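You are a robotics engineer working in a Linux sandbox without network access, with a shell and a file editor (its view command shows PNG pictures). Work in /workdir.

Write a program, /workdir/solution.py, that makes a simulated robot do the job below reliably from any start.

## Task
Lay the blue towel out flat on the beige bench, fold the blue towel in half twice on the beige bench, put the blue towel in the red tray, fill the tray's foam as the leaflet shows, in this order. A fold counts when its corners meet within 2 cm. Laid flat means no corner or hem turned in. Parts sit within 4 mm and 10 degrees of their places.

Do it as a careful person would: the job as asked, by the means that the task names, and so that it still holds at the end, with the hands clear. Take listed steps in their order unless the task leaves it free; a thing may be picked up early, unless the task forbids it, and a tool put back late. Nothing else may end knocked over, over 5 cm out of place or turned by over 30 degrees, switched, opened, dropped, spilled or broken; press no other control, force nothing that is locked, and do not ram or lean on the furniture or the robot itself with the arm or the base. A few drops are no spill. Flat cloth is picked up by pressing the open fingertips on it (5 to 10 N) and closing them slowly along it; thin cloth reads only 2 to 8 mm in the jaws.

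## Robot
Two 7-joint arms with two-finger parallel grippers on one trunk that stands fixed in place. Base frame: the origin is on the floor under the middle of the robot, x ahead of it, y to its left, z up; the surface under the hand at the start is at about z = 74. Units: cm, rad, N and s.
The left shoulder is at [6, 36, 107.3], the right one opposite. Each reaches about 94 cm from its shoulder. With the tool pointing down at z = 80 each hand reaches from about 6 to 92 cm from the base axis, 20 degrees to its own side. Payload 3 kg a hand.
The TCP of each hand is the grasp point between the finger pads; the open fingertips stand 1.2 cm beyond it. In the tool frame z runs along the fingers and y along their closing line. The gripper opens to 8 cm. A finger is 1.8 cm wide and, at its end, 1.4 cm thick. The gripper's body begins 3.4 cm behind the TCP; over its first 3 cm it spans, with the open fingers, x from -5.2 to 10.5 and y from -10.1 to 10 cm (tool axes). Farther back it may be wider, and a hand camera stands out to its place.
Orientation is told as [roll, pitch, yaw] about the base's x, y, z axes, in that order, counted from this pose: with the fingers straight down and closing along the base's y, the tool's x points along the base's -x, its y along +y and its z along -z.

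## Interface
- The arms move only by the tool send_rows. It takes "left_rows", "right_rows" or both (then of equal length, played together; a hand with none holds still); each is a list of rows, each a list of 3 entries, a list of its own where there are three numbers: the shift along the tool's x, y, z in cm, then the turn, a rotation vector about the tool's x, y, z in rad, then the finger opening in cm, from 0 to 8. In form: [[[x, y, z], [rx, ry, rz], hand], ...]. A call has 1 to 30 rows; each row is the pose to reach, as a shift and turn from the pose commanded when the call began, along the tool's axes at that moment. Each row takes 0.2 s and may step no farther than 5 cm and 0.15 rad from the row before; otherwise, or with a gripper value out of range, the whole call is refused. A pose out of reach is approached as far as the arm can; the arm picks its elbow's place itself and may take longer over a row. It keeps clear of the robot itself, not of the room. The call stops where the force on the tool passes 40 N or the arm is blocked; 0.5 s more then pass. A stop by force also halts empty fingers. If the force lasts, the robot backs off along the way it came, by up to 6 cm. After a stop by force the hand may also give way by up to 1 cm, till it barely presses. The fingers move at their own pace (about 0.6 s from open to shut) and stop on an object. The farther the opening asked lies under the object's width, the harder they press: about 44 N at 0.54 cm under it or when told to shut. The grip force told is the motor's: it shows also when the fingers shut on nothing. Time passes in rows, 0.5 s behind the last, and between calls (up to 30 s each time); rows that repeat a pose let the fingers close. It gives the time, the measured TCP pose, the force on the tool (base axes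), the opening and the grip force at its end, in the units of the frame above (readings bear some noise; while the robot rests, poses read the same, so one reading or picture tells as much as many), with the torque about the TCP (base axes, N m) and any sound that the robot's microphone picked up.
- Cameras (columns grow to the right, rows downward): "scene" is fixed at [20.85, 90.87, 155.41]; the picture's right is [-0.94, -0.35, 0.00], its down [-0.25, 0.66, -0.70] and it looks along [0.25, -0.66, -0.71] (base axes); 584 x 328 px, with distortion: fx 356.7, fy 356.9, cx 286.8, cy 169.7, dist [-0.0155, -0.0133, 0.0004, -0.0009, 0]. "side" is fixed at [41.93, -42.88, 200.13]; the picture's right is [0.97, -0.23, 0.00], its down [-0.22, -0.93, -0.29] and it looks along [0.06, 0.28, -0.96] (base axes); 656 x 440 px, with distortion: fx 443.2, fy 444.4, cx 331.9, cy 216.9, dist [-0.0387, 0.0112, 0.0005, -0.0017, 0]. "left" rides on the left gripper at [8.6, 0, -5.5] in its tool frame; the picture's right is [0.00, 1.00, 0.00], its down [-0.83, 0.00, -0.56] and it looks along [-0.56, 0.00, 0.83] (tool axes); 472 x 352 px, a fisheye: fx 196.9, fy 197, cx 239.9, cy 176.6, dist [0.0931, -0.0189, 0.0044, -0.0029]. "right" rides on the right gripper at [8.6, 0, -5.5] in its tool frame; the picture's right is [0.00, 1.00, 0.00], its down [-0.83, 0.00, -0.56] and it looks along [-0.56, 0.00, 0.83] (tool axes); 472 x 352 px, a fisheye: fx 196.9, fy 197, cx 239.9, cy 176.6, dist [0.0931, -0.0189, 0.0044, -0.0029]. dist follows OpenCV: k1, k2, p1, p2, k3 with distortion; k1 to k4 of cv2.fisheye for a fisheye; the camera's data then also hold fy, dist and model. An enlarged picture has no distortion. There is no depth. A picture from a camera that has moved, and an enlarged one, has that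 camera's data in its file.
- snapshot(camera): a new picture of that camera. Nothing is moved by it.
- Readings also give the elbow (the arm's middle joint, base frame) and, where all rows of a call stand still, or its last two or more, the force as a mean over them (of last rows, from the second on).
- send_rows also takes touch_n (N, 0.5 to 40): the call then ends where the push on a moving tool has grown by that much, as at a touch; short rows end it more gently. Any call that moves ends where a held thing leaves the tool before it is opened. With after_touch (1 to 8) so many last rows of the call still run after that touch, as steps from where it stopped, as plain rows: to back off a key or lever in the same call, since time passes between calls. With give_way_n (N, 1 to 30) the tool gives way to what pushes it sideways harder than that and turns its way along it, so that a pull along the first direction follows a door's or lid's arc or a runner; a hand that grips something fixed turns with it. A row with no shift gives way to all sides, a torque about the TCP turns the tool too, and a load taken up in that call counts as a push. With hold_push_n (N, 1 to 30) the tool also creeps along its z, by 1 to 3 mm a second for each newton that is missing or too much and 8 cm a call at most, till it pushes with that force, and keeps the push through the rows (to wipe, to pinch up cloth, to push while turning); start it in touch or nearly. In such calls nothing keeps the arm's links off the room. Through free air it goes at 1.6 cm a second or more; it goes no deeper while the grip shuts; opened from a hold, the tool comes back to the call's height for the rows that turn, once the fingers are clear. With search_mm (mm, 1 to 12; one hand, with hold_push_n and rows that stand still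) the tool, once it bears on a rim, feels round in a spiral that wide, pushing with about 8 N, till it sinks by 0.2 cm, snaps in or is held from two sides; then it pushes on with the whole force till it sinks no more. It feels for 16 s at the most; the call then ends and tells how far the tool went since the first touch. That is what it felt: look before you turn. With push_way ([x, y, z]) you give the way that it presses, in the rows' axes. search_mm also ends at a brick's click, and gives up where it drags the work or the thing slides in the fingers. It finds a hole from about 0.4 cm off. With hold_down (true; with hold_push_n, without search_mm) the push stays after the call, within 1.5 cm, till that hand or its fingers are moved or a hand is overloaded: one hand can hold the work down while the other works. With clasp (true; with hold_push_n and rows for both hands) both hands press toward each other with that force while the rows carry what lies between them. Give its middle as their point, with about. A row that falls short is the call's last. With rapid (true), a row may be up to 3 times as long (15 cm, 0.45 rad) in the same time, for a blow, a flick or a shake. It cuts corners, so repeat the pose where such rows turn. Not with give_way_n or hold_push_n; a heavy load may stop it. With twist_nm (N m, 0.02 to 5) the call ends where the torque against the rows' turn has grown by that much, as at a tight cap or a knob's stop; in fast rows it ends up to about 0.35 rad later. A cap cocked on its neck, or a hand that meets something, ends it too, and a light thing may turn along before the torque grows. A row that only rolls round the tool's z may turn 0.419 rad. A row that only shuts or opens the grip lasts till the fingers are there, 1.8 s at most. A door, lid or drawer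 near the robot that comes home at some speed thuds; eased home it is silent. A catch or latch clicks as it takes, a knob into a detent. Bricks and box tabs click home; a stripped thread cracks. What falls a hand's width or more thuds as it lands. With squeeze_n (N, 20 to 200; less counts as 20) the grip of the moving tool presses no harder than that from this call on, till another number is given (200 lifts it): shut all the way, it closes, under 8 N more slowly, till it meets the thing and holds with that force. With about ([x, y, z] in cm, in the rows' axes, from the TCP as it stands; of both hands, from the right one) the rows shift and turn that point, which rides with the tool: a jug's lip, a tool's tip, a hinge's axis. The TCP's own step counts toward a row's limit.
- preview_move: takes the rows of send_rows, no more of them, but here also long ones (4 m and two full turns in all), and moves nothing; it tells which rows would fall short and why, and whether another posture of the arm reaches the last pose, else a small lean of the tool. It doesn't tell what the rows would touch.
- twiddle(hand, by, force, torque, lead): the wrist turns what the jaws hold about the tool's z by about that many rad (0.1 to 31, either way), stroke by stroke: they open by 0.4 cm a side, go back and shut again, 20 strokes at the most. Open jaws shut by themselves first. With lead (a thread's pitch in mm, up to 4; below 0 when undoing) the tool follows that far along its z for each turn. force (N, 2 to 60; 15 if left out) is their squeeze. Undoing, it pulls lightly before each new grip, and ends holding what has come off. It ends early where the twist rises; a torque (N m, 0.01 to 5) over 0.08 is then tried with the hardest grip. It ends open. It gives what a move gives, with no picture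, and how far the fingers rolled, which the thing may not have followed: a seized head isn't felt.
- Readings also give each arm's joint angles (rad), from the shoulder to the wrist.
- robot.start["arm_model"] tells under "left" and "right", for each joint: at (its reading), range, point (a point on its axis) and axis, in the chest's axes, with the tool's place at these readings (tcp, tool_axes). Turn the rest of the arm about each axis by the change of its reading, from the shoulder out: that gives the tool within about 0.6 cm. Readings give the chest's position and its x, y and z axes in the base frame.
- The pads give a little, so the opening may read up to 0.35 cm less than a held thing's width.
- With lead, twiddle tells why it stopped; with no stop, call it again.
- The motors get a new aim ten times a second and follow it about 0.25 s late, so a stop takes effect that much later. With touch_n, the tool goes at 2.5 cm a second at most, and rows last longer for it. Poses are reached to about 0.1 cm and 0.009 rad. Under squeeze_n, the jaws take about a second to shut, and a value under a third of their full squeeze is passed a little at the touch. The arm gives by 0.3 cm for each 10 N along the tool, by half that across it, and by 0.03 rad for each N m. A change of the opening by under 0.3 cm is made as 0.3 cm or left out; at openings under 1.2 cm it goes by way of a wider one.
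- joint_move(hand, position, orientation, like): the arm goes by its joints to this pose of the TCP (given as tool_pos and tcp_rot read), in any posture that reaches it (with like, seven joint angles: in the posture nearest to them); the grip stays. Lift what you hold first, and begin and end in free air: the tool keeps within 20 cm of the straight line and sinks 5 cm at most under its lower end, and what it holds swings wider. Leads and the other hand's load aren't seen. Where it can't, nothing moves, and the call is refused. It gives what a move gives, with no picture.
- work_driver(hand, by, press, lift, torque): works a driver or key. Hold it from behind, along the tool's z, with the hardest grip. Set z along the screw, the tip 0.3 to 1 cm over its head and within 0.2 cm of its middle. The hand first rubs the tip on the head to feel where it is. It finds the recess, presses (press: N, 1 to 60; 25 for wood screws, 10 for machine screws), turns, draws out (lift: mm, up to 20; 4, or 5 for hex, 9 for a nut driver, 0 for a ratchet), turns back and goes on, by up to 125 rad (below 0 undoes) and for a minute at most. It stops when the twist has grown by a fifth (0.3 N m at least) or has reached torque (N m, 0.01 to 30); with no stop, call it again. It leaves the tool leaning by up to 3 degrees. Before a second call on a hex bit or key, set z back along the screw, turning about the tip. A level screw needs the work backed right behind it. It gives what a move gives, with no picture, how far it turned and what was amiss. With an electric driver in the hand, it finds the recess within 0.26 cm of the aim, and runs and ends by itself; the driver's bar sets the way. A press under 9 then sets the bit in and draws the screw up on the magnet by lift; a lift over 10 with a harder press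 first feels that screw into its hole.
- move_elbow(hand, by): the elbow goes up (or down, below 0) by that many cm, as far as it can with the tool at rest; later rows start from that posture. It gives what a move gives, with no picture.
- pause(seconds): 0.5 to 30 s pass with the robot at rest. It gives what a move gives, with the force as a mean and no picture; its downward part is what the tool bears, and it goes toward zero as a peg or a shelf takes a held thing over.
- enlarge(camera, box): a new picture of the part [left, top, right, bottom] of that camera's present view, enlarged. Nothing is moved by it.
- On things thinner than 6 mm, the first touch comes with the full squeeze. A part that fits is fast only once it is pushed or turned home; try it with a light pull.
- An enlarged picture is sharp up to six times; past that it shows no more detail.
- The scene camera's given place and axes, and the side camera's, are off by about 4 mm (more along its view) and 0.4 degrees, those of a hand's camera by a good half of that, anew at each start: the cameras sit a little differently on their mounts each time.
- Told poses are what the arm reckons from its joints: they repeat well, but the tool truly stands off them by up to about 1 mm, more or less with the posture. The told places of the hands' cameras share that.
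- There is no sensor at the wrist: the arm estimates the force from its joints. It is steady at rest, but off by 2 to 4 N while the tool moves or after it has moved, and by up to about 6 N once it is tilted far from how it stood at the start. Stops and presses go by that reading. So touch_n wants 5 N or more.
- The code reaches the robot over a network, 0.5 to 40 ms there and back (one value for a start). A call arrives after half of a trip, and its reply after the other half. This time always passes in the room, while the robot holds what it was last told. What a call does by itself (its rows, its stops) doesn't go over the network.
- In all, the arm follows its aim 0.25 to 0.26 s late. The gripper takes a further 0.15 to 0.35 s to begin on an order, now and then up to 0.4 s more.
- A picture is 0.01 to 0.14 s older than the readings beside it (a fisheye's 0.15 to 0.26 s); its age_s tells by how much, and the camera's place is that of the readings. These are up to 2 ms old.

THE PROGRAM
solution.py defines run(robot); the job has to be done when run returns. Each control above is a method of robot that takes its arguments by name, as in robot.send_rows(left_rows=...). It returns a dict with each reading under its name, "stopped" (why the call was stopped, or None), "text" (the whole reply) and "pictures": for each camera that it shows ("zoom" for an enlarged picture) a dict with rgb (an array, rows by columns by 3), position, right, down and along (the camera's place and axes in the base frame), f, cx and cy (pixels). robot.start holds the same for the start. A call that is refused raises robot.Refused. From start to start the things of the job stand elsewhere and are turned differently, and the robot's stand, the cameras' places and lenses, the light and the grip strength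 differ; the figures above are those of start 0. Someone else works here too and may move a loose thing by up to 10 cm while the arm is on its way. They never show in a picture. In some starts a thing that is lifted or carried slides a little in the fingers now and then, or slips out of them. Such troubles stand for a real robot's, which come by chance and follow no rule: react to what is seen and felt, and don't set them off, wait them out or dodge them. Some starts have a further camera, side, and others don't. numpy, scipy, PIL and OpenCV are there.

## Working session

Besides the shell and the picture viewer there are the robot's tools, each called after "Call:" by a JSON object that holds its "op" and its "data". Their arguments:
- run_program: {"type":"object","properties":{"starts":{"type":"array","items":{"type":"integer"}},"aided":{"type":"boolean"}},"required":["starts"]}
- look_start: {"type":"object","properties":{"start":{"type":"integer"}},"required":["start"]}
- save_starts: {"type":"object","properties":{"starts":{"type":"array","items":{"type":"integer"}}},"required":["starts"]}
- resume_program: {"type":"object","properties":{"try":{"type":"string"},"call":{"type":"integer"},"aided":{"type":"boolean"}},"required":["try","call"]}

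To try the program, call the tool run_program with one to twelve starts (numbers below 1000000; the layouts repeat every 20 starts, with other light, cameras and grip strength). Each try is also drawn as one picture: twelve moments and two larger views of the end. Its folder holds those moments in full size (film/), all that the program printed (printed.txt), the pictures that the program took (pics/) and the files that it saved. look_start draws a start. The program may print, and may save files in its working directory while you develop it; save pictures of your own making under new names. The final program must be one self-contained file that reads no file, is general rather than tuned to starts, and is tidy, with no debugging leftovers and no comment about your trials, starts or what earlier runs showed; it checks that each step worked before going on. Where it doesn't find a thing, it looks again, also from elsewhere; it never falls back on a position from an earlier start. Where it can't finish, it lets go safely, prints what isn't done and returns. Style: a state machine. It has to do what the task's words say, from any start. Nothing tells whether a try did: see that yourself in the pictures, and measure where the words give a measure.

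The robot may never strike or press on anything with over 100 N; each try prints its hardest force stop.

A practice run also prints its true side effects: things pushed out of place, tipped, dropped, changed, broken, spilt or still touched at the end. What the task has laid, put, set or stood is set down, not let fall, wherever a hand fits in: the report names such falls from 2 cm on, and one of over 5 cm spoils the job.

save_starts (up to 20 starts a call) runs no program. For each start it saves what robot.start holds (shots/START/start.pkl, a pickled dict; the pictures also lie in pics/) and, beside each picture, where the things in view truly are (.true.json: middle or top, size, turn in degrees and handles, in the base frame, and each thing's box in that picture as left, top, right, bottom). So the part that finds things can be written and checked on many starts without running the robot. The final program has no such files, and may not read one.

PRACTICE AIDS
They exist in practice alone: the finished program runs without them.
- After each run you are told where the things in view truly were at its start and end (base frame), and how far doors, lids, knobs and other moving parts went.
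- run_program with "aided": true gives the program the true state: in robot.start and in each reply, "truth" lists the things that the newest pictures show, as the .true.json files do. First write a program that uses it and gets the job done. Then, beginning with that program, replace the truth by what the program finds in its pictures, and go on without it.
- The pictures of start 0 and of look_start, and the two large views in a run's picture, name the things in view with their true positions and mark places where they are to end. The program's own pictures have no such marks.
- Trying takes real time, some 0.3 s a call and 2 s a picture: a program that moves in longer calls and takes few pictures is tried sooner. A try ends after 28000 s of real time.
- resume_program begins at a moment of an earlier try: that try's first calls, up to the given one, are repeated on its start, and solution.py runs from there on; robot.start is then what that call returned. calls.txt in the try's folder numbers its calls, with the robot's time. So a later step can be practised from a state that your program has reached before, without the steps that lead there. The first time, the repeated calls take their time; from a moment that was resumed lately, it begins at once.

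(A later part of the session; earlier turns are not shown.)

```bash
cd /workdir; cat src/1_see.py
```

```text
# ---------------------------------------------------------------- seeing

def project(cam, points):
    """Pixels of base-frame points in a picture."""
    d = np.asarray(points, float) - cam["position"]
    x, y, z = d @ cam["right"], d @ cam["down"], d @ cam["along"]
    if cam.get("model") == "fisheye":
        r = np.hypot(x, y) + 1e-9
        t = np.arctan2(r, z)
        scale = t * np.polyval([*cam["dist"][3::-1], 1], t * t) / r
    else:
        scale = 1 / np.maximum(z, 1e-3)
    return np.stack([cam["f"] * x * scale + cam["cx"], cam.get("fy", cam["f"]) * y * scale + cam["cy"]], -1)


class TopView:
    """A picture redrawn as a map of a level plane: columns run along x, rows along y."""

    def __init__(self, cam, centre, half, z=BENCH_Z, res=0.1):
        half = np.broadcast_to(half, 2)
        self.eye, self.origin, self.z, self.res = vec(*cam["position"]), vec(*centre[:2]) - half, z, res
        self.xy = np.stack(np.meshgrid(*(o + np.arange(0, 2 * h, res) for o, h in zip(self.origin, half))), -1)
        uv = project(cam, np.dstack([self.xy, np.full(self.xy.shape[:2], z)])).astype(np.float32)
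        self.seen = ((uv > 0) & (uv < np.array(cam["rgb"].shape[1::-1]) - 1)).all(-1)
        smooth = cv2.GaussianBlur(cam["rgb"].astype(np.float32), (0, 0), 0.8)
        self.rgb = cv2.remap(smooth, uv[..., 0], uv[..., 1], cv2.INTER_LINEAR)

    def place(self, pixels):
        return self.origin + np.asarray(pixels, float) * self.res

    def cast(self, points):
        """Where points in space show on the map."""
        d = np.asarray(points, float) - self.eye
        return self.eye[:2] + d[..., :2] * (self.z - self.eye[2]) / np.minimum(d[..., 2:], -1.0)

    def sample(self, image, points):
        pixels = (self.cast(points) - self.origin) / self.res
        return map_coordinates(image, [pixels[..., 1], pixels[..., 0]], order=1, mode="nearest")

    def silhouette(self, points, margin=0.0):
        pixels = np.clip((self.cast(points) - self.origin) / self.res, -9999, 9999).astype(np.int32)
        mask, hull = np.zeros(self.seen.shape, np.uint8), cv2.convexHull(pixels)
        cv2.fillConvexPoly(mask, hull, 1)
        cv2.polylines(mask, [hull], True, 1, 1 + int(2 * margin / self.res))
        return mask > 0

    def tint(self, paper):
        """Redness and blueness beside the bench's own colour, and brightness beside the pixel's surroundings."""
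        c = self.rgb / paper + 0.08
        around = cv2.morphologyEx(c.max(-1), cv2.MORPH_CLOSE, np.ones((int(1.7 / self.res) | 1,) * 2))
        return np.log(c[..., 0] / c[..., 1]), np.log(c[..., 2] / c[..., 1]), c.max(-1) / around

    def patches(self, mask, least, speck=0.0, gap=0.0):
        """The rims of a mask's patches of at least that area, largest first."""
        mask = (mask & self.seen).astype(np.uint8)
        for operation, size in ((cv2.MORPH_OPEN, speck), (cv2.MORPH_CLOSE, gap)):
            kernel = cv2.getStructuringElement(cv2.MORPH_ELLIPSE, (int(size / self.res) | 1,) * 2)
            mask = cv2.morphologyEx(mask, operation, kernel)
        rims = sorted(cv2.findContours(mask, cv2.RETR_LIST, cv2.CHAIN_APPROX_NONE)[0], key=cv2.contourArea)
        return [self.place(rim[:, 0]) for rim in rims[::-1] if cv2.contourArea(rim) * self.res ** 2 > least]

    def match(self, rim, shape, z, yaws):
        """The pose at height z in which a shape best fills a rim, and the mean misfit."""
        reach = (rim @ COMPASS).max(0) + self.res / 2
        level = z + shape[:, 2].mean()
        scale = (self.eye[2] - level) / (self.eye[2] - self.z)
        guess = self.eye[:2] + (rim.mean(0) - self.eye[:2]) * scale

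        def misfit(p):
            return ((self.cast(posed(shape, vec(p[0], p[1], z, p[2]))) @ COMPASS).max(0) - reach) * scale

        yaw = min(yaws, key=lambda a: misfit([*guess, a]).std())
        fit = least_squares(lambda p: np.r_[misfit(p), 0.02 * (p[2] - yaw)], [*guess, yaw],
                            loss="soft_l1", f_scale=0.05, max_nfev=30)
        return vec(fit.x[0], fit.x[1], z, fit.x[2]), np.abs(fit.fun).mean()


def bench_colour(view):
    palest = view.rgb.min(-1)
    low, high = np.percentile(palest[view.seen], [60, 80])
    return np.median(view.rgb[view.seen & (palest >= low) & (palest <= high)], 0)


def is_towel(u, v, w):
    return (u < -0.25) & (v > 0.22)


def is_tray(u, v, w):
    return (u > 0.45) & (v > -0.3)


def is_brass(u, v, w):
    """Brass, or the glare on it."""
    return (u > -0.08) & (u < 0.3) & ((v < -0.11) | (np.abs(v - 0.1) < 0.055)) & (w > 0.7)


def is_white(u, v, w):
    return np.hypot(u, v - 0.07) < 0.17


# a ring that tells a part from a speck on the bench or a shadow on the towel
PROOFS = {COUPLING: (turned((4.2, 0.85)), is_brass), LOCK: (turned((5.4, 0.45)), is_white)}


def rises(view, shade, lines, across):
    """How much a shade rises across each of the lines."""
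    rise = view.sample(shade, lines + across) - view.sample(shade, lines - across)
    return 0.7 * np.median(rise, -1) + 0.3 * rise.mean(-1)


def find_edge(view, paper, farthest, depth, ys):
    """The x of the bench's front edge."""
    shade, xs = np.clip((view.rgb / paper).max(-1), 0.5, 1.0), farthest - np.arange(0, depth, 0.05)
    return xs[rises(view, shade, grid(xs, ys, [BENCH_Z])[:, :, 0], vec(0.2, 0, 0)).argmax()]


def find_bench(view, paper, tray):
    """The bench's front edge, its left end and the pose of the leaflet's lower right corner."""
    edge = find_edge(view, paper, tray[0] - 16, 15, tray[1] + np.arange(45, 75))
    shade, ys = np.clip((view.rgb / paper).max(-1), 0.57, 1.0), tray[1] + np.arange(60, 105, 0.1)
    lines = grid(edge + np.arange(2, 22), ys, [BENCH_Z])[:, :, 0].swapaxes(0, 1)
    end = ys[rises(view, shade, lines, vec(0, -0.4, 0)).argmax()]
    v = view.tint(paper)[1]
    shade = np.clip(v, 0, 0.07) * (v < 0.2)
    feet = grid(edge + np.arange(20, 44, 0.2), [end - 25], [BENCH_Z], np.arange(-0.25, 0.25, 0.01)).reshape(-1, 4)
    line = np.outer(np.arange(-15, 10, 0.5), [0, 1, 0])
    foot = feet[rises(view, shade, np.array([posed(line, f) for f in feet]), vec(0.35, 0, 0)).argmax()]
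    margin = posed(grid([0.6], np.arange(0, -36, -0.2), [0])[0, :, 0], foot)
    corner = margin[np.cumsum(view.sample(shade, margin) - 0.035).argmax()]
    return edge, end, vec(corner[0] - 0.6, corner[1], BENCH_Z, foot[3])


def find_parts(view, paper, hidden, floors):
    """Poses of the upright parts that a view shows; floors gives the height to look for each at."""
    tint, found, hidden = view.tint(paper), {}, hidden.copy()
    for part in sorted(floors, key=lambda p: (p is COUPLING, p is not OIL)):
        yaws = np.arange(0, part.period, 0.26) if part.period else [0.0]
        rims = view.patches(part.colour(*tint) & ~hidden, 0.6, speck=0.25, gap=0.1 if part is COUPLING else 0.4)
        fits = [view.match(rim, part.marker, floors[part], yaws) for rim in rims if np.ptp(rim, axis=0).max() < 12]
        if part in PROOFS:
            ring, colour = PROOFS[part]
            fits = [fit for fit in fits if colour(*(view.sample(c, posed(ring, fit[0])) for c in tint)).mean() > 0.6]
        pose, misfit = min(fits, key=lambda fit: fit[1], default=(None, np.inf))
        if misfit < 0.1 + 0.004 * (view.eye[2] - BENCH_Z):
            found[part] = pose
            hidden |= view.silhouette(posed(part.body, pose), 0.3)
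        globals().get('DBG', lambda *a: 0)(part, pose, misfit)
    return found


def pocket_distance(part, xy, tray):
    """Signed distance of level points from a pocket's wall."""
    pocket = pocket_of(part, tray)
    along = towards(pocket[3])
    offsets = (xy - pocket[:2]) @ np.array([along, perp(along)]).T
    return box_distance(offsets, part.hole) if part.period else norm(offsets) - part.hole[0]


def pocket_rays(view, tray, parts):
    """For each empty pocket in view, the sight lines that graze what shows of its yellow floor."""
    yellow = view.rgb[..., :2].min(-1) - view.rgb[..., 2]
    rays = {}
    for part in parts:
        near = (pocket_distance(part, view.xy, tray) < 0.8) & view.seen
        floor = yellow[near & (yellow > 12)]
        if floor.size * view.res ** 2 > 0.4:
            for rim in view.patches(near & (yellow > 0.45 * np.median(floor)), 0.3)[:1]:
                rays[part] = np.c_[rim, np.full(len(rim), view.z)][::2] - view.eye
    return rays


def pocket_misfit(eye, rays, tray):
    """How far such sight lines miss their pocket's rim or the foot of its wall."""
    return np.concatenate([np.maximum(*(pocket_distance(part, (eye + r * (z - eye[2]) / r[:, 2:])[:, :2], tray)
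                                        for z in (FOAM_Z, POCKET_Z))) for part, r in rays.items()])
```

```bash
cd /workdir; cat src/2_rig.py; cat dev.py; cat lg.sh
```

```text
# ---------------------------------------------------------------- the arms

class Rig:
    """The two arms, moved through waypoints in the base frame."""

    def __init__(self, robot):
        self.robot = robot
        self.pos, self.axes, self.aim, self.width, self.force, self.joints = {}, {}, {}, {}, {}, {}
        self.mount, self.text = {}, ""
        self.read(robot.start)
        for h in HANDS:
            self.aim[h] = self.measured(h, min(8.0, self.width[h]))
            cam, back = dict(robot.start["pictures"][h]), self.axes[h].T
            cam["position"] = back @ (cam["position"] - self.pos[h])
            cam.update({k: back @ cam[k] for k in ("right", "down", "along")})
            self.mount[h] = cam
        self.trim = {h: np.zeros(6) for h in HANDS}

    def read(self, reply):
        self.text = reply.get("text", "")
        for h in HANDS:
            self.pos[h] = vec(*reply[h + "_tool_pos"])
            self.axes[h] = Rotation.from_euler("xyz", reply[h + "_tcp_rot"]).as_matrix() @ DOWN
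            self.width[h] = reply[h + "_gripper_width"]
            self.force[h] = vec(*reply.get(h + "_mean force", reply[h + "_ft_force"]))
            self.joints[h] = vec(*reply[h + "_joint angles"])

    def measured(self, hand, grip, about=None):
        """Where a hand is, as a waypoint; of the yaws that fit, the one nearest to about or to the wrist's turn."""
        along = self.axes[hand][:, 2]
        lean = unit(vec(along[1], -along[0])) * np.arccos(np.clip(-along[2], -1, 1))
        yaw = heading((frame(0, lean) @ DOWN).T @ self.axes[hand] @ DOWN[:, 0])
        if about is None:
            about = bearing(hand, self.pos[hand]) + SIGN[hand] * self.joints[hand][6]
        return vec(*self.pos[hand], about + wrap(yaw - about), *lean, grip)

    def rows(self, paths, step, turn):
        """Poses in small steps through each hand's waypoints, the hands keeping time."""
        paths = {h: list(np.atleast_2d(w)) for h, w in paths.items()}
        rows = {h: [self.aim[h]] for h in paths}
        for i in range(max(map(len, paths.values()))):
            goals = {h: filled(w[min(i, len(w) - 1)], rows[h][-1]) for h, w in paths.items()}
            count = max(max(norm(d[:3]) / step, np.hypot(d[3], norm(d[4:6])) / turn + 0.05)
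                        for d in (goals[h] - rows[h][-1] for h in paths))
            for h in paths:
                line = np.linspace(rows[h][-1], goals[h], int(np.ceil(count)) + 1)[1:]
                line[:, 6] = goals[h][6]
                rows[h].extend(line)
        return {h: poses[1:] for h, poses in rows.items()}

    def feasible(self, **paths):
        """Whether the arms could run through waypoints without falling short."""
        rows = {h + "_rows": self.relative(h, poses) for h, poses in self.rows(paths, 10, 0.5).items()}
        self.preview = self.robot.preview_move(**rows)["text"]
        return "fall short" not in self.preview

    def attempt(self, step=4.5, turn=0.145, hold=0, options=None, **paths):
        """Runs the hands through their waypoints, together; tells whether they got to the last."""
        rows = {h: poses + poses[-1:] * hold for h, poses in self.rows(paths, step, turn).items()}
        return all(self.send({h: rows[h][first:first + 30] for h in paths}, options or {})
                   for first in range(0, len(next(iter(rows.values()))), 30))

    def move(self, **arguments):
        need(self.attempt(**arguments), "a move was cut short")

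    def rub(self, step=4.5, hold=0, options=None, **paths):
        """Runs a short, light move in touch with the bench, going on from where a passing jolt stopped it."""
        rows = {h: poses + poses[-1:] * hold for h, poses in self.rows(paths, step, 0.145).items()}
        for _ in range(4):
            if self.attempt(options=options, **rows):
                return
            stop = re.search(r"stopped in row (\d+)", self.text)
            if not stop or max(norm(self.force[h]) for h in rows) > 25:
                return
            rows = {h: poses[min(int(stop[1]), len(poses)) - 1:] for h, poses in rows.items()}

    def send(self, poses, options):
        reply = self.robot.send_rows(**{h + "_rows": self.relative(h, p) for h, p in poses.items()}, **options)
        self.read(reply)
        cut = reply["stopped"] or "approached as far" in reply["text"]
        for h, p in poses.items():
            self.aim[h] = self.measured(h, p[-1][6]) if cut or "hold_push_n" in options else p[-1]
        return not cut

    def relative(self, hand, poses):
        aim = self.aim[hand]
        back = frame(aim[3], aim[4:6]).T
        return [[(back @ (p[:3] - aim[:3])).tolist(),
                 Rotation.from_matrix(back @ frame(p[3], p[4:6])).as_rotvec().tolist(), float(p[6])] for p in poses]

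    def fingers(self, options=None, **openings):
        """Rows that only work the grippers."""
        return self.attempt(options=options, **{h: [way(grip=g) for g in np.atleast_1d(gs)] for h, gs in openings.items()})

    def posture(self, hand, goal, like):
        """Takes a hand to a waypoint with its joints near the given ones."""
        angles = Rotation.from_matrix(frame(goal[3], goal[4:6]) @ DOWN).as_euler("xyz")
        self.read(self.robot.joint_move(hand=hand, position=goal[:3].tolist(), orientation=angles.tolist(), like=list(like)))
        self.aim[hand] = self.measured(hand, self.aim[hand][6], goal[3])

    def trimmed(self, hand, cam, trim):
        """A hand's picture with its camera's place corrected by a shift and a turn in the tool's axes."""
        axes = self.axes[hand]
        turn = Rotation.from_rotvec(axes @ trim[3:]).as_matrix()
        return dict(cam, position=cam["position"] + axes @ trim[:3], **{k: turn @ cam[k] for k in ("right", "down", "along")})

    def shoot(self, hand, centre, half, z=BENCH_Z):
        """An enlarged picture of a patch of a level plane, from a hand's camera."""
        hx, hy = np.broadcast_to(half, 2)
        patch = grid(centre[0] + vec(-hx, 0, hx), centre[1] + vec(-hy, 0, hy), [z]).reshape(-1, 3)
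        uv = project(self.mount[hand], (patch - self.pos[hand]) @ self.axes[hand])
        size = np.array(self.mount[hand]["rgb"].shape[1::-1])
        low = np.clip(uv.min(0), 0, size - 20)
        high = np.clip(uv.max(0), low + 20, size)
        cam = self.robot.enlarge(camera=hand, box=[int(v) for v in (*low, *high)])["pictures"]["zoom"]
        return self.trimmed(hand, cam, self.trim[hand])

    def look(self, hand, centre, half, z=BENCH_Z, res=0.1):
        return TopView(self.shoot(hand, centre, half, z), centre, np.add(half, 2), z, res)

    def overhead(self, hand, xy, height, pitch=0.3):
        """The waypoint that puts a hand's camera over xy, or as near to that as it reaches."""
        p = vec(xy[0], xy[1], height) - frame(0, (0, pitch)) @ self.mount[hand]["position"]
        pose = way(p, p[2], 0, (0, pitch), 8)
        while norm(stretch_of(hand, pose)) > 70:
            pose[:2] += unit(SHOULDER[hand][:2] - pose[:2])
            pose[5] = max(pose[5] - 0.03, 0)
        return pose


def room(pose, obstacles):
    """The least distance between the gripper, at a waypoint, and some points."""
    q, gap = (obstacles - pose[:3]) @ frame(pose[3], pose[4:6]), pose[6] / 2
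    boxes = (((0, 0, -13.4), (3.8, 10.1, 10)), ((2.65, 0, -13.4), (7.85, 5.5, 10)),
             ((0, 0, -2.1), (1.1, gap + 2.6, 1.3)), ((0, 0, 0.2), (0.9, gap + 1.5, 1.0)))
    return min(box_distance(q - middle, half).min(initial=20) for middle, half in boxes)


def shell(pose):
    """Points on the gripper's body at a waypoint."""
    housing, camera = (grid(xs, np.linspace(-y, y, 7), [-3.4, -8, -13]).reshape(-1, 3) for xs, y in (([-3.8, 0, 3.8], 10), ([-5.2, 7, 10.5], 5.5)))
    return np.vstack([housing, camera]) @ frame(pose[3], pose[4:6]).T + pose[:3]


def stretch_of(hand, pose):
    """From an arm's shoulder to its wrist, at a waypoint."""
    along, back = frame(pose[3], pose[4:6])[:, 2], SHOULDER[hand] - pose[:3]
    return 8.8 * unit(back - along * (back @ along)) - 21.1 * along - back


def in_reach(hand, pose, least=24, homeward=None):
    """A waypoint, leant as much as it takes for the arm to be neither at full stretch nor folded up."""
    pose, homeward = pose.copy(), SHOULDER[hand][:2] - pose[:2] if homeward is None else homeward
    for _ in range(20):
        span = norm(stretch_of(hand, pose))
        if least < span < 71.3:
            break
        pose[4:6] += leaning(homeward, 0.04 if span > 50 else -0.04)
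    return pose


def strain(hand, pose):
    """A penalty for a waypoint near the limits of an arm with its elbow up."""
    stretch, level = stretch_of(hand, pose), pose[3] - bearing(hand, pose)
    span, length = norm(stretch[:2]), norm(stretch)
    dip = 0.21 + np.arccos(min((length ** 2 + 475) / (78.6 * length), 1)) - np.arctan2(stretch[2], span)
    forearm = vec(*unit(stretch[:2]) * np.cos(dip), -np.sin(dip)) @ frame(pose[3], pose[4:6])
    roll = wrap(np.arctan2(-forearm[1], -forearm[0]) - level)
    turn, bend = SIGN[hand] * (level + wrap(roll, np.pi)), np.arccos(forearm[2]) * np.cos(roll)
    return (0.05 * abs(turn) + 20 * max(0, turn - 1.7, -3.3 - turn) + 12 * max(0, 0.15 - bend)
            + 0.3 * max(0, 24 - span) + 2 * max(0, length - 68))
import re,sys,os,time,pickle
import numpy as np
np.set_printoptions(precision=2,suppress=True,legacy='1.25',linewidth=200)
class Spy:
    """logs every call"""
    def __init__(s,robot):
        s._r=robot; s.start=robot.start; s.Refused=robot.Refused; s.truth={}; s.n=0; s.t0=time.time(); s.t=0
        s.f=open('calls.log','w',buffering=1); s._see(robot.start)
        s.no=int(re.findall(r'start(\d+)',os.getcwd())[-1])
        s.T=pickle.load(open('/workdir/data/truth.pkl','rb'))[s.no%20]
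        s.edge=s.T['beige bench_top']['top'][0]-23.75; s.ty=s.T['red tray']['centre'][1]+11.5; s.o=np.array([s.edge,s.ty,74])
        if 'left' not in s.start.get('pictures',{}) or 'right' not in s.start['pictures']:
            s.start=dict(s.start); s.start['pictures']={}
            for c in('left','right'): q=robot.snapshot(camera=c); s._see(q); s.start['pictures'].update(q['pictures'])
            s.start.setdefault('arm_model',pickle.load(open('/workdir/shots/0/start.pkl','rb'))['arm_model'])
        sys.stdout=open('log.txt','w',buffering=1)
    def _see(s,r):
        for t in r.get('truth',[]): s.truth[t['name']+('_top' if 'top' in t else '')]=t
    def __getattr__(s,name):
        fn=getattr(s._r,name)
        def call(**kw):
            r=fn(**kw); s._see(r); s.n+=1
            o=' '.join(f'{k}={v}' for k,v in kw.items() if not k.endswith('rows'))
            hs=[h for h in('left','right') if h+'_rows' in kw or kw.get('hand')==h]
            l=f"{s.n} {name} {o}"
            if 'left_tool_pos' in r:
                s.t=r['time']; l+=f" t{r['time']}"
                for h in hs: l+=f" |{h[0]}{len(kw.get(h+'_rows',[]))} {r[h+'_tool_pos']} {np.round(r[h+'_tcp_rot'],2).tolist()} w{r[h+'_gripper_width']} F{r[h+'_ft_force']} q{np.round(r[h+'_joint angles'],1).tolist()}"
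            known=('tool_pos','tcp_rot','ft_force','torque:','gripper_width','grip_force','joint angles','elbow:','joints allow','chest ','time:','mean force','stops so far','stops so')
            ex=[x for x in r['text'].split('\n') if x.strip() and not any(k in x for k in known)] if name not in('snapshot','enlarge') else []
            if ex:
                l+=' !! '+' / '.join(ex)
                if name!='preview_move' and 'changed by as much' not in ex[0] and 'since the first touch' not in ex[0]: print(f'  !!{s.n}',re.sub(r' out of reach, approached as far as the arm can| \(the readings are from after the stop\)|; the commanded pose is now the measured one|the force on the tool passed its| \(1 is at the shoulder\)','',' / '.join(ex))[:150])
            s.f.write(l.replace(', ',',')+'\n')
            return r
        return call
    def tw(s,tag):
        t=s.truth.get('blue towel')
        if t: print(f"[{tag}] #{s.n} t{s.t:.0f}/{time.time()-s.t0:.0f}",' '.join('(%.1f %.1f %.1f)'%tuple(np.array(c)-s.o) for c in t.get('own_corners')),t.get('lies_open'),'top %.1f'%(t.get('top_z')-74),s.meet())
        else: print(f"[{tag}] #{s.n} t{s.t:.0f}/{time.time()-s.t0:.0f}")
    def meet(s):
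        o=s.own(); d=sorted(np.linalg.norm(o[i]-o[k]) for i in range(4) for k in range(i))
        return 'MEET %.1f'%d[-1] if d[-1]<8 else 'meet %.1f'%d[1] if d[1]<8 else ''
    def report(s):
        T=s.truth
        if 'red tray' not in T: return
        from main import LEAFLET_ORDER,pocket_of,vec,wrap
        t=T['red tray']; tray=vec(*t['centre'][:2],74,np.radians(t['yaw']+90)); s.tw('end')
        print('END tray',tray[:2]-s.T['red tray']['centre'][:2],'%.1f'%np.degrees(tray[3]),' '.join('%s %.2f/%.2f/%.0f'%(p.name[:3],np.linalg.norm(T[p.name]['centre'][:2]-pocket_of(p,tray)[:2]),T[p.name]['centre'][2]-s.T[p.name]['centre'][2]-.5,np.degrees(wrap(np.radians(T[p.name]['yaw'])-pocket_of(p,tray)[3],p.period)) if p.period else 0) for p in LEAFLET_ORDER if p.name in T))
    def own(s): return np.array(s.truth['blue towel']['own_corners'])[:,:2]
    def keep(s,name,obj): pickle.dump((obj,s.truth),open(name+'.pkl','wb'))

def load(f):
    import json,cv2
    c=json.load(open(f[:-3]+'json')); c={k:(np.array(v) if isinstance(v,list) else v) for k,v in c.items()}; c['rgb']=cv2.imread(f)[...,::-1].copy(); return c
#!/bin/bash
for d in $(ls -d runs/$1* | sort -t t -k3 -n); do echo == ${d#runs/}; grep -v '^ *!![0-9]* stops so far[^/]*$' $d/log.txt | sed 's/ *!![0-9]* stops so far[^/]*$//; s/stops so far[^/]*\///' | grep -E "${2:-.}" | cut -c1-${3:-200}; done
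```

```bash
cd /workdir; cat src/3_parts.py
```

```text
# ---------------------------------------------------------------- the bench and its rigid things

class Bench:
    """What is known of the bench, and the handling of the tray and the parts on it."""

    def __init__(self, rig):
        self.rig = rig
        self.paper, self.parts, self.seated = {}, {}, []
        self.tray = self.home = self.leaflet = self.edge = self.end = None
        self.heap, self.carried = np.zeros((0, 3)), None

    # ----- finding things

    def survey(self):
        rig = self.rig
        rig.move(**{h: way(z=112) for h in HANDS})
        rig.move(left=rig.overhead("left", (48, 42), 126))
        for station in ((48, -12), (50, -35), (58, 5)):
            rig.move(hold=1, right=rig.overhead("right", station, 126))
            view = TopView(rig.robot.snapshot(camera="right")["pictures"]["right"], (55, -10), (32, 50), 76, 0.2)
            self.paper["right"] = bench_colour(view)
            reds = view.patches(is_tray(*view.tint(self.paper["right"])), 250, gap=1.0)
            if reds:
                break
        need(reds, "the tray is not in sight")
        self.tray = vec(*(reds[0].mean(0) - vec(4, 0)), BENCH_Z, 0)
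        self.find_tray()
        self.home = self.tray.copy()
        rig.move(hold=1, left=rig.overhead("left", self.tray[:2] + vec(-6, 61), 120))
        view = rig.look("left", self.tray[:2] + vec(0, 65), (27, 34))
        self.paper["left"] = bench_colour(view)
        self.edge, self.end, self.leaflet = find_bench(view, self.paper["left"], self.tray)

    def find_tray(self):
        """Places the tray by its red rim, from above."""
        for offset in ((-5, 0), (-2, 8), (-2, -8)):
            self.rig.move(hold=1, right=[way(z=max(90, self.rig.pos["right"][2])),
                                         self.rig.overhead("right", self.tray[:2] + offset, 120)])
            view = self.rig.look("right", self.tray, (28, 24), 77)
            for rim in view.patches(is_tray(*view.tint(self.paper["right"])), 250, gap=1.5)[:1]:
                pose, misfit = view.match(rim, TRAY, BENCH_Z, np.arange(-0.6, 0.61, 0.1))
                self.tray = pose
                if misfit < 0.5:
                    return
        raise Setback("the tray's rim is not in sight")

    def spot_parts(self, hand, view, wanted):
        """The wanted parts that stand on the bench in a view."""
        hidden = view.silhouette(posed(LEAFLET, self.leaflet), 0.3) | view.silhouette(posed(TRAY, self.tray), 0.3)
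        found = find_parts(view, self.paper[hand], hidden, {part: BENCH_Z for part in wanted})
        return {part: pose for part, pose in found.items() if self.edge < pose[0] < self.edge + 50 and pose[1] < self.end}

    def find_loose(self, wanted):
        """Searches the bench from above for parts that are not in the foam."""
        missing = set(wanted)
        side = self.home[1] + 11.5
        for x, y in ((14, 50), (22, 20), (8, 64), (22, 40), (8, 5)):
            self.withdraw("right")
            self.rig.move(hold=1, left=[way(z=max(90, self.rig.pos["left"][2])),
                                        self.rig.overhead("left", (self.edge + x, side + y), 116)])
            for centre in grid(self.edge + max(x - 7, 11) + vec(0, 19), side + y + vec(-12, 12)).reshape(-1, 2):
                view = self.rig.look("left", centre, (12, 15), 77, 0.07)
                for part, pose in self.spot_parts("left", view, self.loose()).items():
                    if (np.abs(view.cast(pose[:3] + vec(0, 0, 4)) - centre) < vec(11.5, 14.5)).all():
                        self.parts[part] = pose
                        missing.discard(part)
            if not missing:
                return
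        raise Setback("not found standing: " + ", ".join(part.name for part in missing))

    def loose(self):
        return [part for part in LEAFLET_ORDER if part not in self.seated]

    # ----- planning

    def obstacles(self, but=None):
        others = [posed(part.body, pose) for part, pose in self.parts.items() if part is not but]
        wall = grid([self.edge + 47.5], self.home[1] + np.arange(-10, 52, 2), BENCH_Z + np.arange(4, 25, 4)).reshape(-1, 3)
        return np.vstack([posed(LEAFLET, self.leaflet), wall, posed(TRAY, self.tray), self.heap, *others])

    def stance(self, hand, part, pose, hold, play, skews=(0,)):
        """The best waypoint to have a part at a pose between the fingers: (merit, room, waypoint)."""
        twist, tip, level = hold
        obstacles, period = self.obstacles(part), part.period or np.pi / 12
        obstacles = obstacles[norm(obstacles[:, :2] - pose[:2]) < 22]
        options = []
        for turns, skew in product(range(-int(5 / period), int(5 / period) + 1), skews):
            yaw = wrap(pose[3] + twist, period) + period * turns + skew
            grasp = way(pose, pose[2] + level, yaw, leaning(towards(yaw), tip), min(part.width(twist + skew) + 2 * play, 8))
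            cost = strain(hand, grasp)
            if cost < 8:
                clear = room(grasp, obstacles)
                options.append((min(clear, 1.5, 4 * clear - 1.5) - cost - 5 * abs(skew), clear, grasp))
        return max(options, key=lambda option: option[0], default=(-np.inf, -np.inf, None))

    def plan(self, hand, part, goal, shallow=False):
        """Waypoints to take a part and to set it down at a goal, and the least room at either."""
        plans, highest = [], part.waist + 0.35
        skews = (0, -0.4, 0.4) if part.period and goal[2] == BENCH_Z else (0,)
        for twist, tip in product((0, np.pi / 2) if part is BITS else (0,), (0, 0.35, 0.7) if part is OIL else (0, 0.3, -0.3)):
            lowest = max(2.4 if goal[2] == BENCH_Z else 3.35 + 0.6 * abs(tip), part.waist - 0.9, part.height - 3.3 / np.cos(tip))
            for level in [highest] if shallow else np.linspace(lowest, highest, 1 + int((highest - lowest) / 0.3 + 0.5)):
                take = self.stance(hand, part, self.parts[part], (twist, tip, level), 0.5 if shallow else 0.8, skews)
                put = self.stance(hand, part, goal, (twist, tip, level), 0.45)
                merit = take[0] + put[0] - 0.3 * twist - 2 * abs(tip) - (4 if part is OIL else 1.5) * level
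                plans.append((merit, take[2], put[2], min(take[1], put[1])))
        _, grasp, put, clear = max(plans, key=lambda plan: plan[0])
        need(grasp is not None and put is not None, f"the {part.name} is out of reach")
        return grasp, put, clear

    def free_spot(self, hand, part, xs, ys):
        """A handy place in a region that keeps a part away from the others."""
        spots = grid(np.arange(*xs), np.arange(*ys)).reshape(-1, 2)
        gaps = [norm(spots - pose[:2]) - 3 * (OIL in (part, other)) for other, pose in self.parts.items() if other is not part]
        gaps.append(2 * (spots - self.leaflet[:2]) @ -towards(self.leaflet[3]) - 8)
        merit = np.minimum(np.min(gaps, 0), 10) - 0.03 * norm(spots - self.parts[part][:2])
        merit -= 0.5 * np.maximum(37 - norm(spots - SHOULDER[hand][:2]), 0)
        return vec(*spots[merit.argmax()], BENCH_Z, 0)

    def track(self, hand, goal, obstacles, radius):
        """Level points to a goal, over the bench and, where that is cheap, round what stands on it."""
        start = self.rig.aim[hand][:2]
        vias = grid(self.edge + np.arange(4, 28, 3), np.linspace(start[1], goal[1], 7)).reshape(-1, 2)
        sheet, best = posed(LEAFLET[:22], self.leaflet)[:, :2], (np.inf, None)
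        for via in ((start + goal[:2]) / 2, *vias):
            line = np.vstack([np.linspace(a, b, 2 + int(norm(b - a) / 2.5))[1:] for a, b in ((start, via), (via, goal[:2]))])
            tops = ((norm(line[:, None] - obstacles[:, :2]) < radius) * (obstacles[:, 2] - BENCH_Z)).max(1)
            span = norm(line - SHOULDER[hand][:2])
            toll = 1 + 0.6 * tops + np.maximum(35 - span, 0) + 3 * np.maximum(span - max(span[0], span[-1], 66), 0)
            toll += np.maximum(10 - norm(line[:, None] - sheet).min(1), 0)
            cost = toll @ norm(np.diff(line, axis=0, prepend=[start]))
            best = min(best, (cost, np.vstack([start, line])), key=lambda option: option[0])
        return best[1]

    def travel(self, hand, goal, lowest, part=None):
        """Takes a hand, and the part in it, over a waypoint: at the lowest height, or as much higher as is needed."""
        start, obstacles = self.rig.aim[hand], self.obstacles(part)
        below, radius = (self.carried[2][2] - BENCH_Z, part.body[:, 0].max() + 3) if part else (0, 0)
        line = self.track(hand, goal, obstacles[len(LEAFLET)::3], radius)
        run = np.r_[0, np.cumsum(norm(np.diff(line, axis=0)) + 1e-3)]
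        floor = np.array([max(lowest, obstacles[norm(obstacles[:, :2] - xy) < radius, 2].max(initial=0) + below + 1.2) for xy in line])
        if part:
            floor = np.maximum(floor, (box_distance(line - self.tray[:2], (20, 14)) < 0) * (BENCH_Z + below + 3.8))

        def route(late):
            poses = start + np.outer(np.clip((run / run[-1] - max(late, 0)) / (1 - abs(late)), 0, 1), goal - start)
            poses[:, :2], poses[:, 2], poses[:, 6] = line, floor, self.rig.width[hand]
            for pose in poses:
                while room(pose, obstacles) < 1.0 and pose[2] < lowest + 14:
                    pose[2] += 1
            return poses

        poses = min(map(route, (0, 0.35, -0.35)), key=lambda option: option[:, 2].sum())
        poses[:, 2] = (poses[:, 2] - 0.8 * np.abs(run[:, None] - run)).max(1)
        poses[:, 2], poses[:, 6] = np.maximum(poses[:, 2], start[2] - 0.8 * run), start[6]
        if not part:
            poses = [poses[0], *(in_reach(hand, pose) for pose in poses[:0:-2][::-1]), way(z=lowest)]
        self.rig.move(step=4.9, hold=1, **{hand: poses})

    def withdraw(self, hand):
        """Takes an empty hand up and out to its own side."""
        y = self.home[1] + 66 if hand == "left" else min(self.home[1] - 8, -42)
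        rest = way((max(self.edge + 12, 42), y), 104, 0, (0, 0), 8)
        if norm(self.rig.aim[hand][:3] - rest[:3]) > 1:
            self.rig.move(**{hand: [way(z=max(90, self.rig.aim[hand][2])), way(z=max(96, self.rig.aim[hand][2])), rest]})

    # ----- handling parts

    def hover(self, part, grasp):
        """The upright waypoint from which to look at a part: over it, or nearer to the robot if something is in the way."""
        obstacles = self.obstacles(part)
        poses = [way(grasp[:2] - AHEAD * back, 87, grasp[3], (0, 0), 8) for back in range(7)]
        return max(poses, key=lambda pose: min(room(pose, obstacles), 1.1))

    def inspect(self, hand, part, goal):
        """Looks at a part and what is round it from close above, with the hand turned to take it."""
        rig = self.rig
        grasp = self.plan(hand, part, goal)[0]
        for _ in range(4):
            if rig.aim[hand][6] < 8:
                rig.fingers(**{hand: 8})
            self.travel(hand, self.hover(part, grasp), 87)
            view = rig.look(hand, grasp, 8, 77, 0.05)
            found = self.spot_parts(hand, view, self.loose())
            need(part in found, f"the {part.name} is not where it was")
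            self.parts.update({p: pose for p, pose in found.items() if p is part or norm(pose[:2] - grasp[:2]) < 7})
            rims = view.patches(is_towel(*view.tint(self.paper[hand])), 15)
            self.heap = np.vstack([self.heap[:0], *(np.c_[rim, np.full(len(rim), z)][::8] for rim in rims for z in (76.5, 78.5))])
            before, grasp = grasp, self.plan(hand, part, goal)[0]
            if norm(grasp[:2] - before[:2]) < 1.5 and abs(grasp[3] - before[3]) < 0.6:
                return

    def take(self, hand, part, goal, shallow=False):
        """Grips a part; gives the waypoint at which to set it down."""
        rig = self.rig
        grasp, put, clear = self.plan(hand, part, goal, shallow)
        print('take', hand[0], part.name[:3], '%.1f' % clear, np.round(grasp[:6], 1), np.round(put[3], 1), end=' ') #DEV
        need(clear > -0.5 or shallow, f"no room to take the {part.name}")
        rig.move(**{hand: [way(grasp, 87, grasp[3], grasp[4:6], 8), way(z=BENCH_Z + part.height + 2, grip=grasp[6])]})
        need(rig.attempt(step=1.5, options={"touch_n": 8}, **{hand: grasp}) or rig.pos[hand][2] < grasp[2] + 0.25,
             f"a finger met something by the {part.name}")
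        rig.fingers({"squeeze_n": 40}, **{hand: [0, 0]})
        self.check_held(hand, part, put)
        self.carried = hand, part, filled(way(grip=put[6]), grasp)
        return put

    def check_held(self, hand, part, put):
        need(abs(self.rig.width[hand] - put[6] + 1) < 0.5, f"the {part.name} is not in the fingers")

    def let_go(self, hand, opening):
        self.carried = None
        self.rig.fingers(**{hand: [opening] * 3})
        self.rig.move(hold=1, **{hand: in_reach(hand, filled(way(z=87), self.rig.aim[hand]))})

    def set_down(self, hand, part, put):
        """Carries a part to a waypoint on the bench and leaves it standing there."""
        rig = self.rig
        self.travel(hand, put, put[2] + 1.5, part)
        self.check_held(hand, part, put)
        if rig.aim[hand][2] > put[2] + 1.9:
            rig.move(**{hand: way(z=put[2] + 1.7)})
        rig.attempt(step=0.4, options={"touch_n": 6}, **{hand: way(z=put[2] - 0.3)})
        print('set %.2f' % (rig.pos[hand][2] - put[2]), rig.width[hand]) #DEV
        self.let_go(hand, put[6])

    def shift(self, hand, part, goal):
        """Stands a part elsewhere on the bench; one that is close to the towel is taken by its very top and eased away first."""
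        self.inspect(hand, part, goal)
        pose = self.parts[part]
        close = norm(self.heap[:, :2] - pose[:2]).min(initial=np.inf) < part.width() / 2 + 1
        put = self.take(hand, part, goal, shallow=close)
        if close:
            obstacles = self.obstacles(part)[:, :2]
            aside = max(pose[:2] + 5 * COMPASS.T, key=lambda xy: norm(obstacles - xy).min())
            self.rig.move(step=1.0, **{hand: [way(z=put[2] + 0.3), way(aside)]})
        self.set_down(hand, part, put)
        self.parts[part] = goal

    # ----- the tray and its foam

    def berth(self):
        """The place, as near to the right as may be, at which the left hand reaches the tray's compartment."""
        pose = self.home - vec(0, 7, 0, 0)
        while norm(posed(COMPARTMENT + vec(9.6, 6.7, 0), pose)[:2] - SHOULDER["left"][:2]) > 88:
            pose[:2] += -0.5 * AHEAD if pose[0] > self.home[0] - 7 else 0.5 * LEFT
        return pose

    def dock(self):
        """The place at which the left hand, upright, reaches all of the foam."""
        pose = self.home.copy()
        while pose[1] < self.leaflet[1] - 15 and (pose[1] < -10 or norm(pocket_of(COUPLING, pose)[:2] - SHOULDER["left"][:2]) > 69):
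            pose[1] += 0.5
        return pose

    def slide_tray(self, goal):
        """Draws the tray to a place, unless it is there, by the middle of its right wall."""
        rig = self.rig
        self.find_tray()
        if norm(self.tray[:2] - goal[:2]) < 1.5:
            return
        start, end = (posed([1.0, -11.2, 2.3], pose) for pose in (self.tray, goal))
        self.travel("right", way(start, 88, self.tray[3], (0, 0), 8), 88)
        rig.move(right=way(z=79.5, grip=3.4))
        need(rig.attempt(step=1.0, options={"touch_n": 8}, right=way(z=start[2])), "a finger met the tray's rim")
        rig.fingers({"squeeze_n": 40}, right=[0, 0])
        need(0.1 < rig.width["right"] < 1.5, "the tray's wall is not in the fingers")
        try:
            rig.move(step=1.0, turn=0.04, hold=1, right=way(end, yaw=goal[3]))
        finally:
            self.let_go("right", 3.0)
        self.tray = goal.copy()
        self.find_tray()
        self.parts.update({part: pocket_of(part, self.tray) for part in self.seated})
        need(norm(self.tray[:2] - goal[:2]) < 1.5, "the tray did not follow")

    def gauge_foam(self, hand):
        """Fits the foam's pose and the seat of a hand's camera to views of the empty pockets from several sides."""
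        rig, views = self.rig, []
        middle = posed([-11, 0, 0], self.tray)[:2]
        self.travel(hand, way(middle, 92, 0, (0, 0), 8), 92)
        for turn, offset, z in ((0, 4, 92), (0, 0, 83), (1.5, 4, 90), (2.9, 3, 87)):
            yaw = -SIGN[hand] * turn
            rig.move(hold=2, **{hand: way(middle + towards(yaw) * offset, max(z, 87 if self.seated else 0), yaw, (0, 0), 8)})
            view = rig.look(hand, middle, (6.5, 11), FOAM_Z, 0.04)
            rays = pocket_rays(view, self.tray, self.loose())
            if rays:
                views.append((view.eye, rays, rig.axes[hand]))
        need(len(views) > 2, "the foam's pockets are not in sight")

        def misfit(p):
            tray, errors = vec(p[0], p[1], BENCH_Z, p[2]), [(p[3:] + rig.trim[hand]) * np.repeat([0.7, 30], 3)]
            for eye, rays, axes in views:
                turn = Rotation.from_rotvec(axes @ p[6:]).as_matrix()
                errors.append(pocket_misfit(eye + axes @ p[3:6], {k: r @ turn.T for k, r in rays.items()}, tray))
            return np.concatenate(errors)

        fit = least_squares(misfit, np.r_[self.tray[[0, 1, 3]], np.zeros(6)], loss="soft_l1", f_scale=0.03, x_scale="jac", max_nfev=30)
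        print('gauge', fit.x, '%.3f' % np.median(np.abs(fit.fun))) #DEV
        need(np.median(np.abs(fit.fun)) < 0.07, "the foam's pockets do not match")
        self.tray[[0, 1, 3]] = fit.x[:3]
        rig.trim[hand] = rig.trim[hand] + fit.x[3:]

    def insert(self, hand, part):
        """Takes a part from the bench and seats it in its pocket."""
        rig, pocket = self.rig, pocket_of(part, self.tray)
        self.inspect(hand, part, pocket)
        put = self.take(hand, part, pocket)
        rim = put[2] + FOAM_Z - POCKET_Z
        self.travel(hand, put, put[2] + 1.0, part)
        self.check_held(hand, part, put)
        rig.move(hold=1, **{hand: way(z=rim + 1.0)})
        rig.attempt(step=0.3, options={"touch_n": 8}, **{hand: way(z=put[2] - 0.4)})
        print('in', rig.pos[hand] - put[:3], rig.width[hand], end=' ') #DEV
        if rig.pos[hand][2] > put[2] + 0.5:
            rig.attempt(hold=9, options={"hold_push_n": 10, "search_mm": 5, "push_way": (-rig.axes[hand][2]).tolist()}, **{hand: way()})
            print('  search', rig.pos[hand] - put[:3], rig.force[hand], rig.width[hand], end=' ') #DEV
        need(rig.pos[hand][2] < rim - 0.6, f"the {part.name} does not go into its pocket")
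        self.parts[part] = pocket
        self.seated.append(part)
        self.let_go(hand, put[6])

    def seating_error(self, hand, part):
        """How far a part shows from where it would if it sat on the floor of its pocket."""
        pocket = pocket_of(part, self.tray)
        view = self.rig.look(hand, pocket, 7, POCKET_Z + part.marker[:, 2].mean(), 0.05)
        found = find_parts(view, self.paper[hand], ~view.silhouette(posed(part.marker, pocket), 1.2), {part: POCKET_Z})
        print('seat', found[part][:2] - pocket[:2] if found else None) #DEV
        return norm(found[part][:2] - pocket[:2]) if found else np.inf
```

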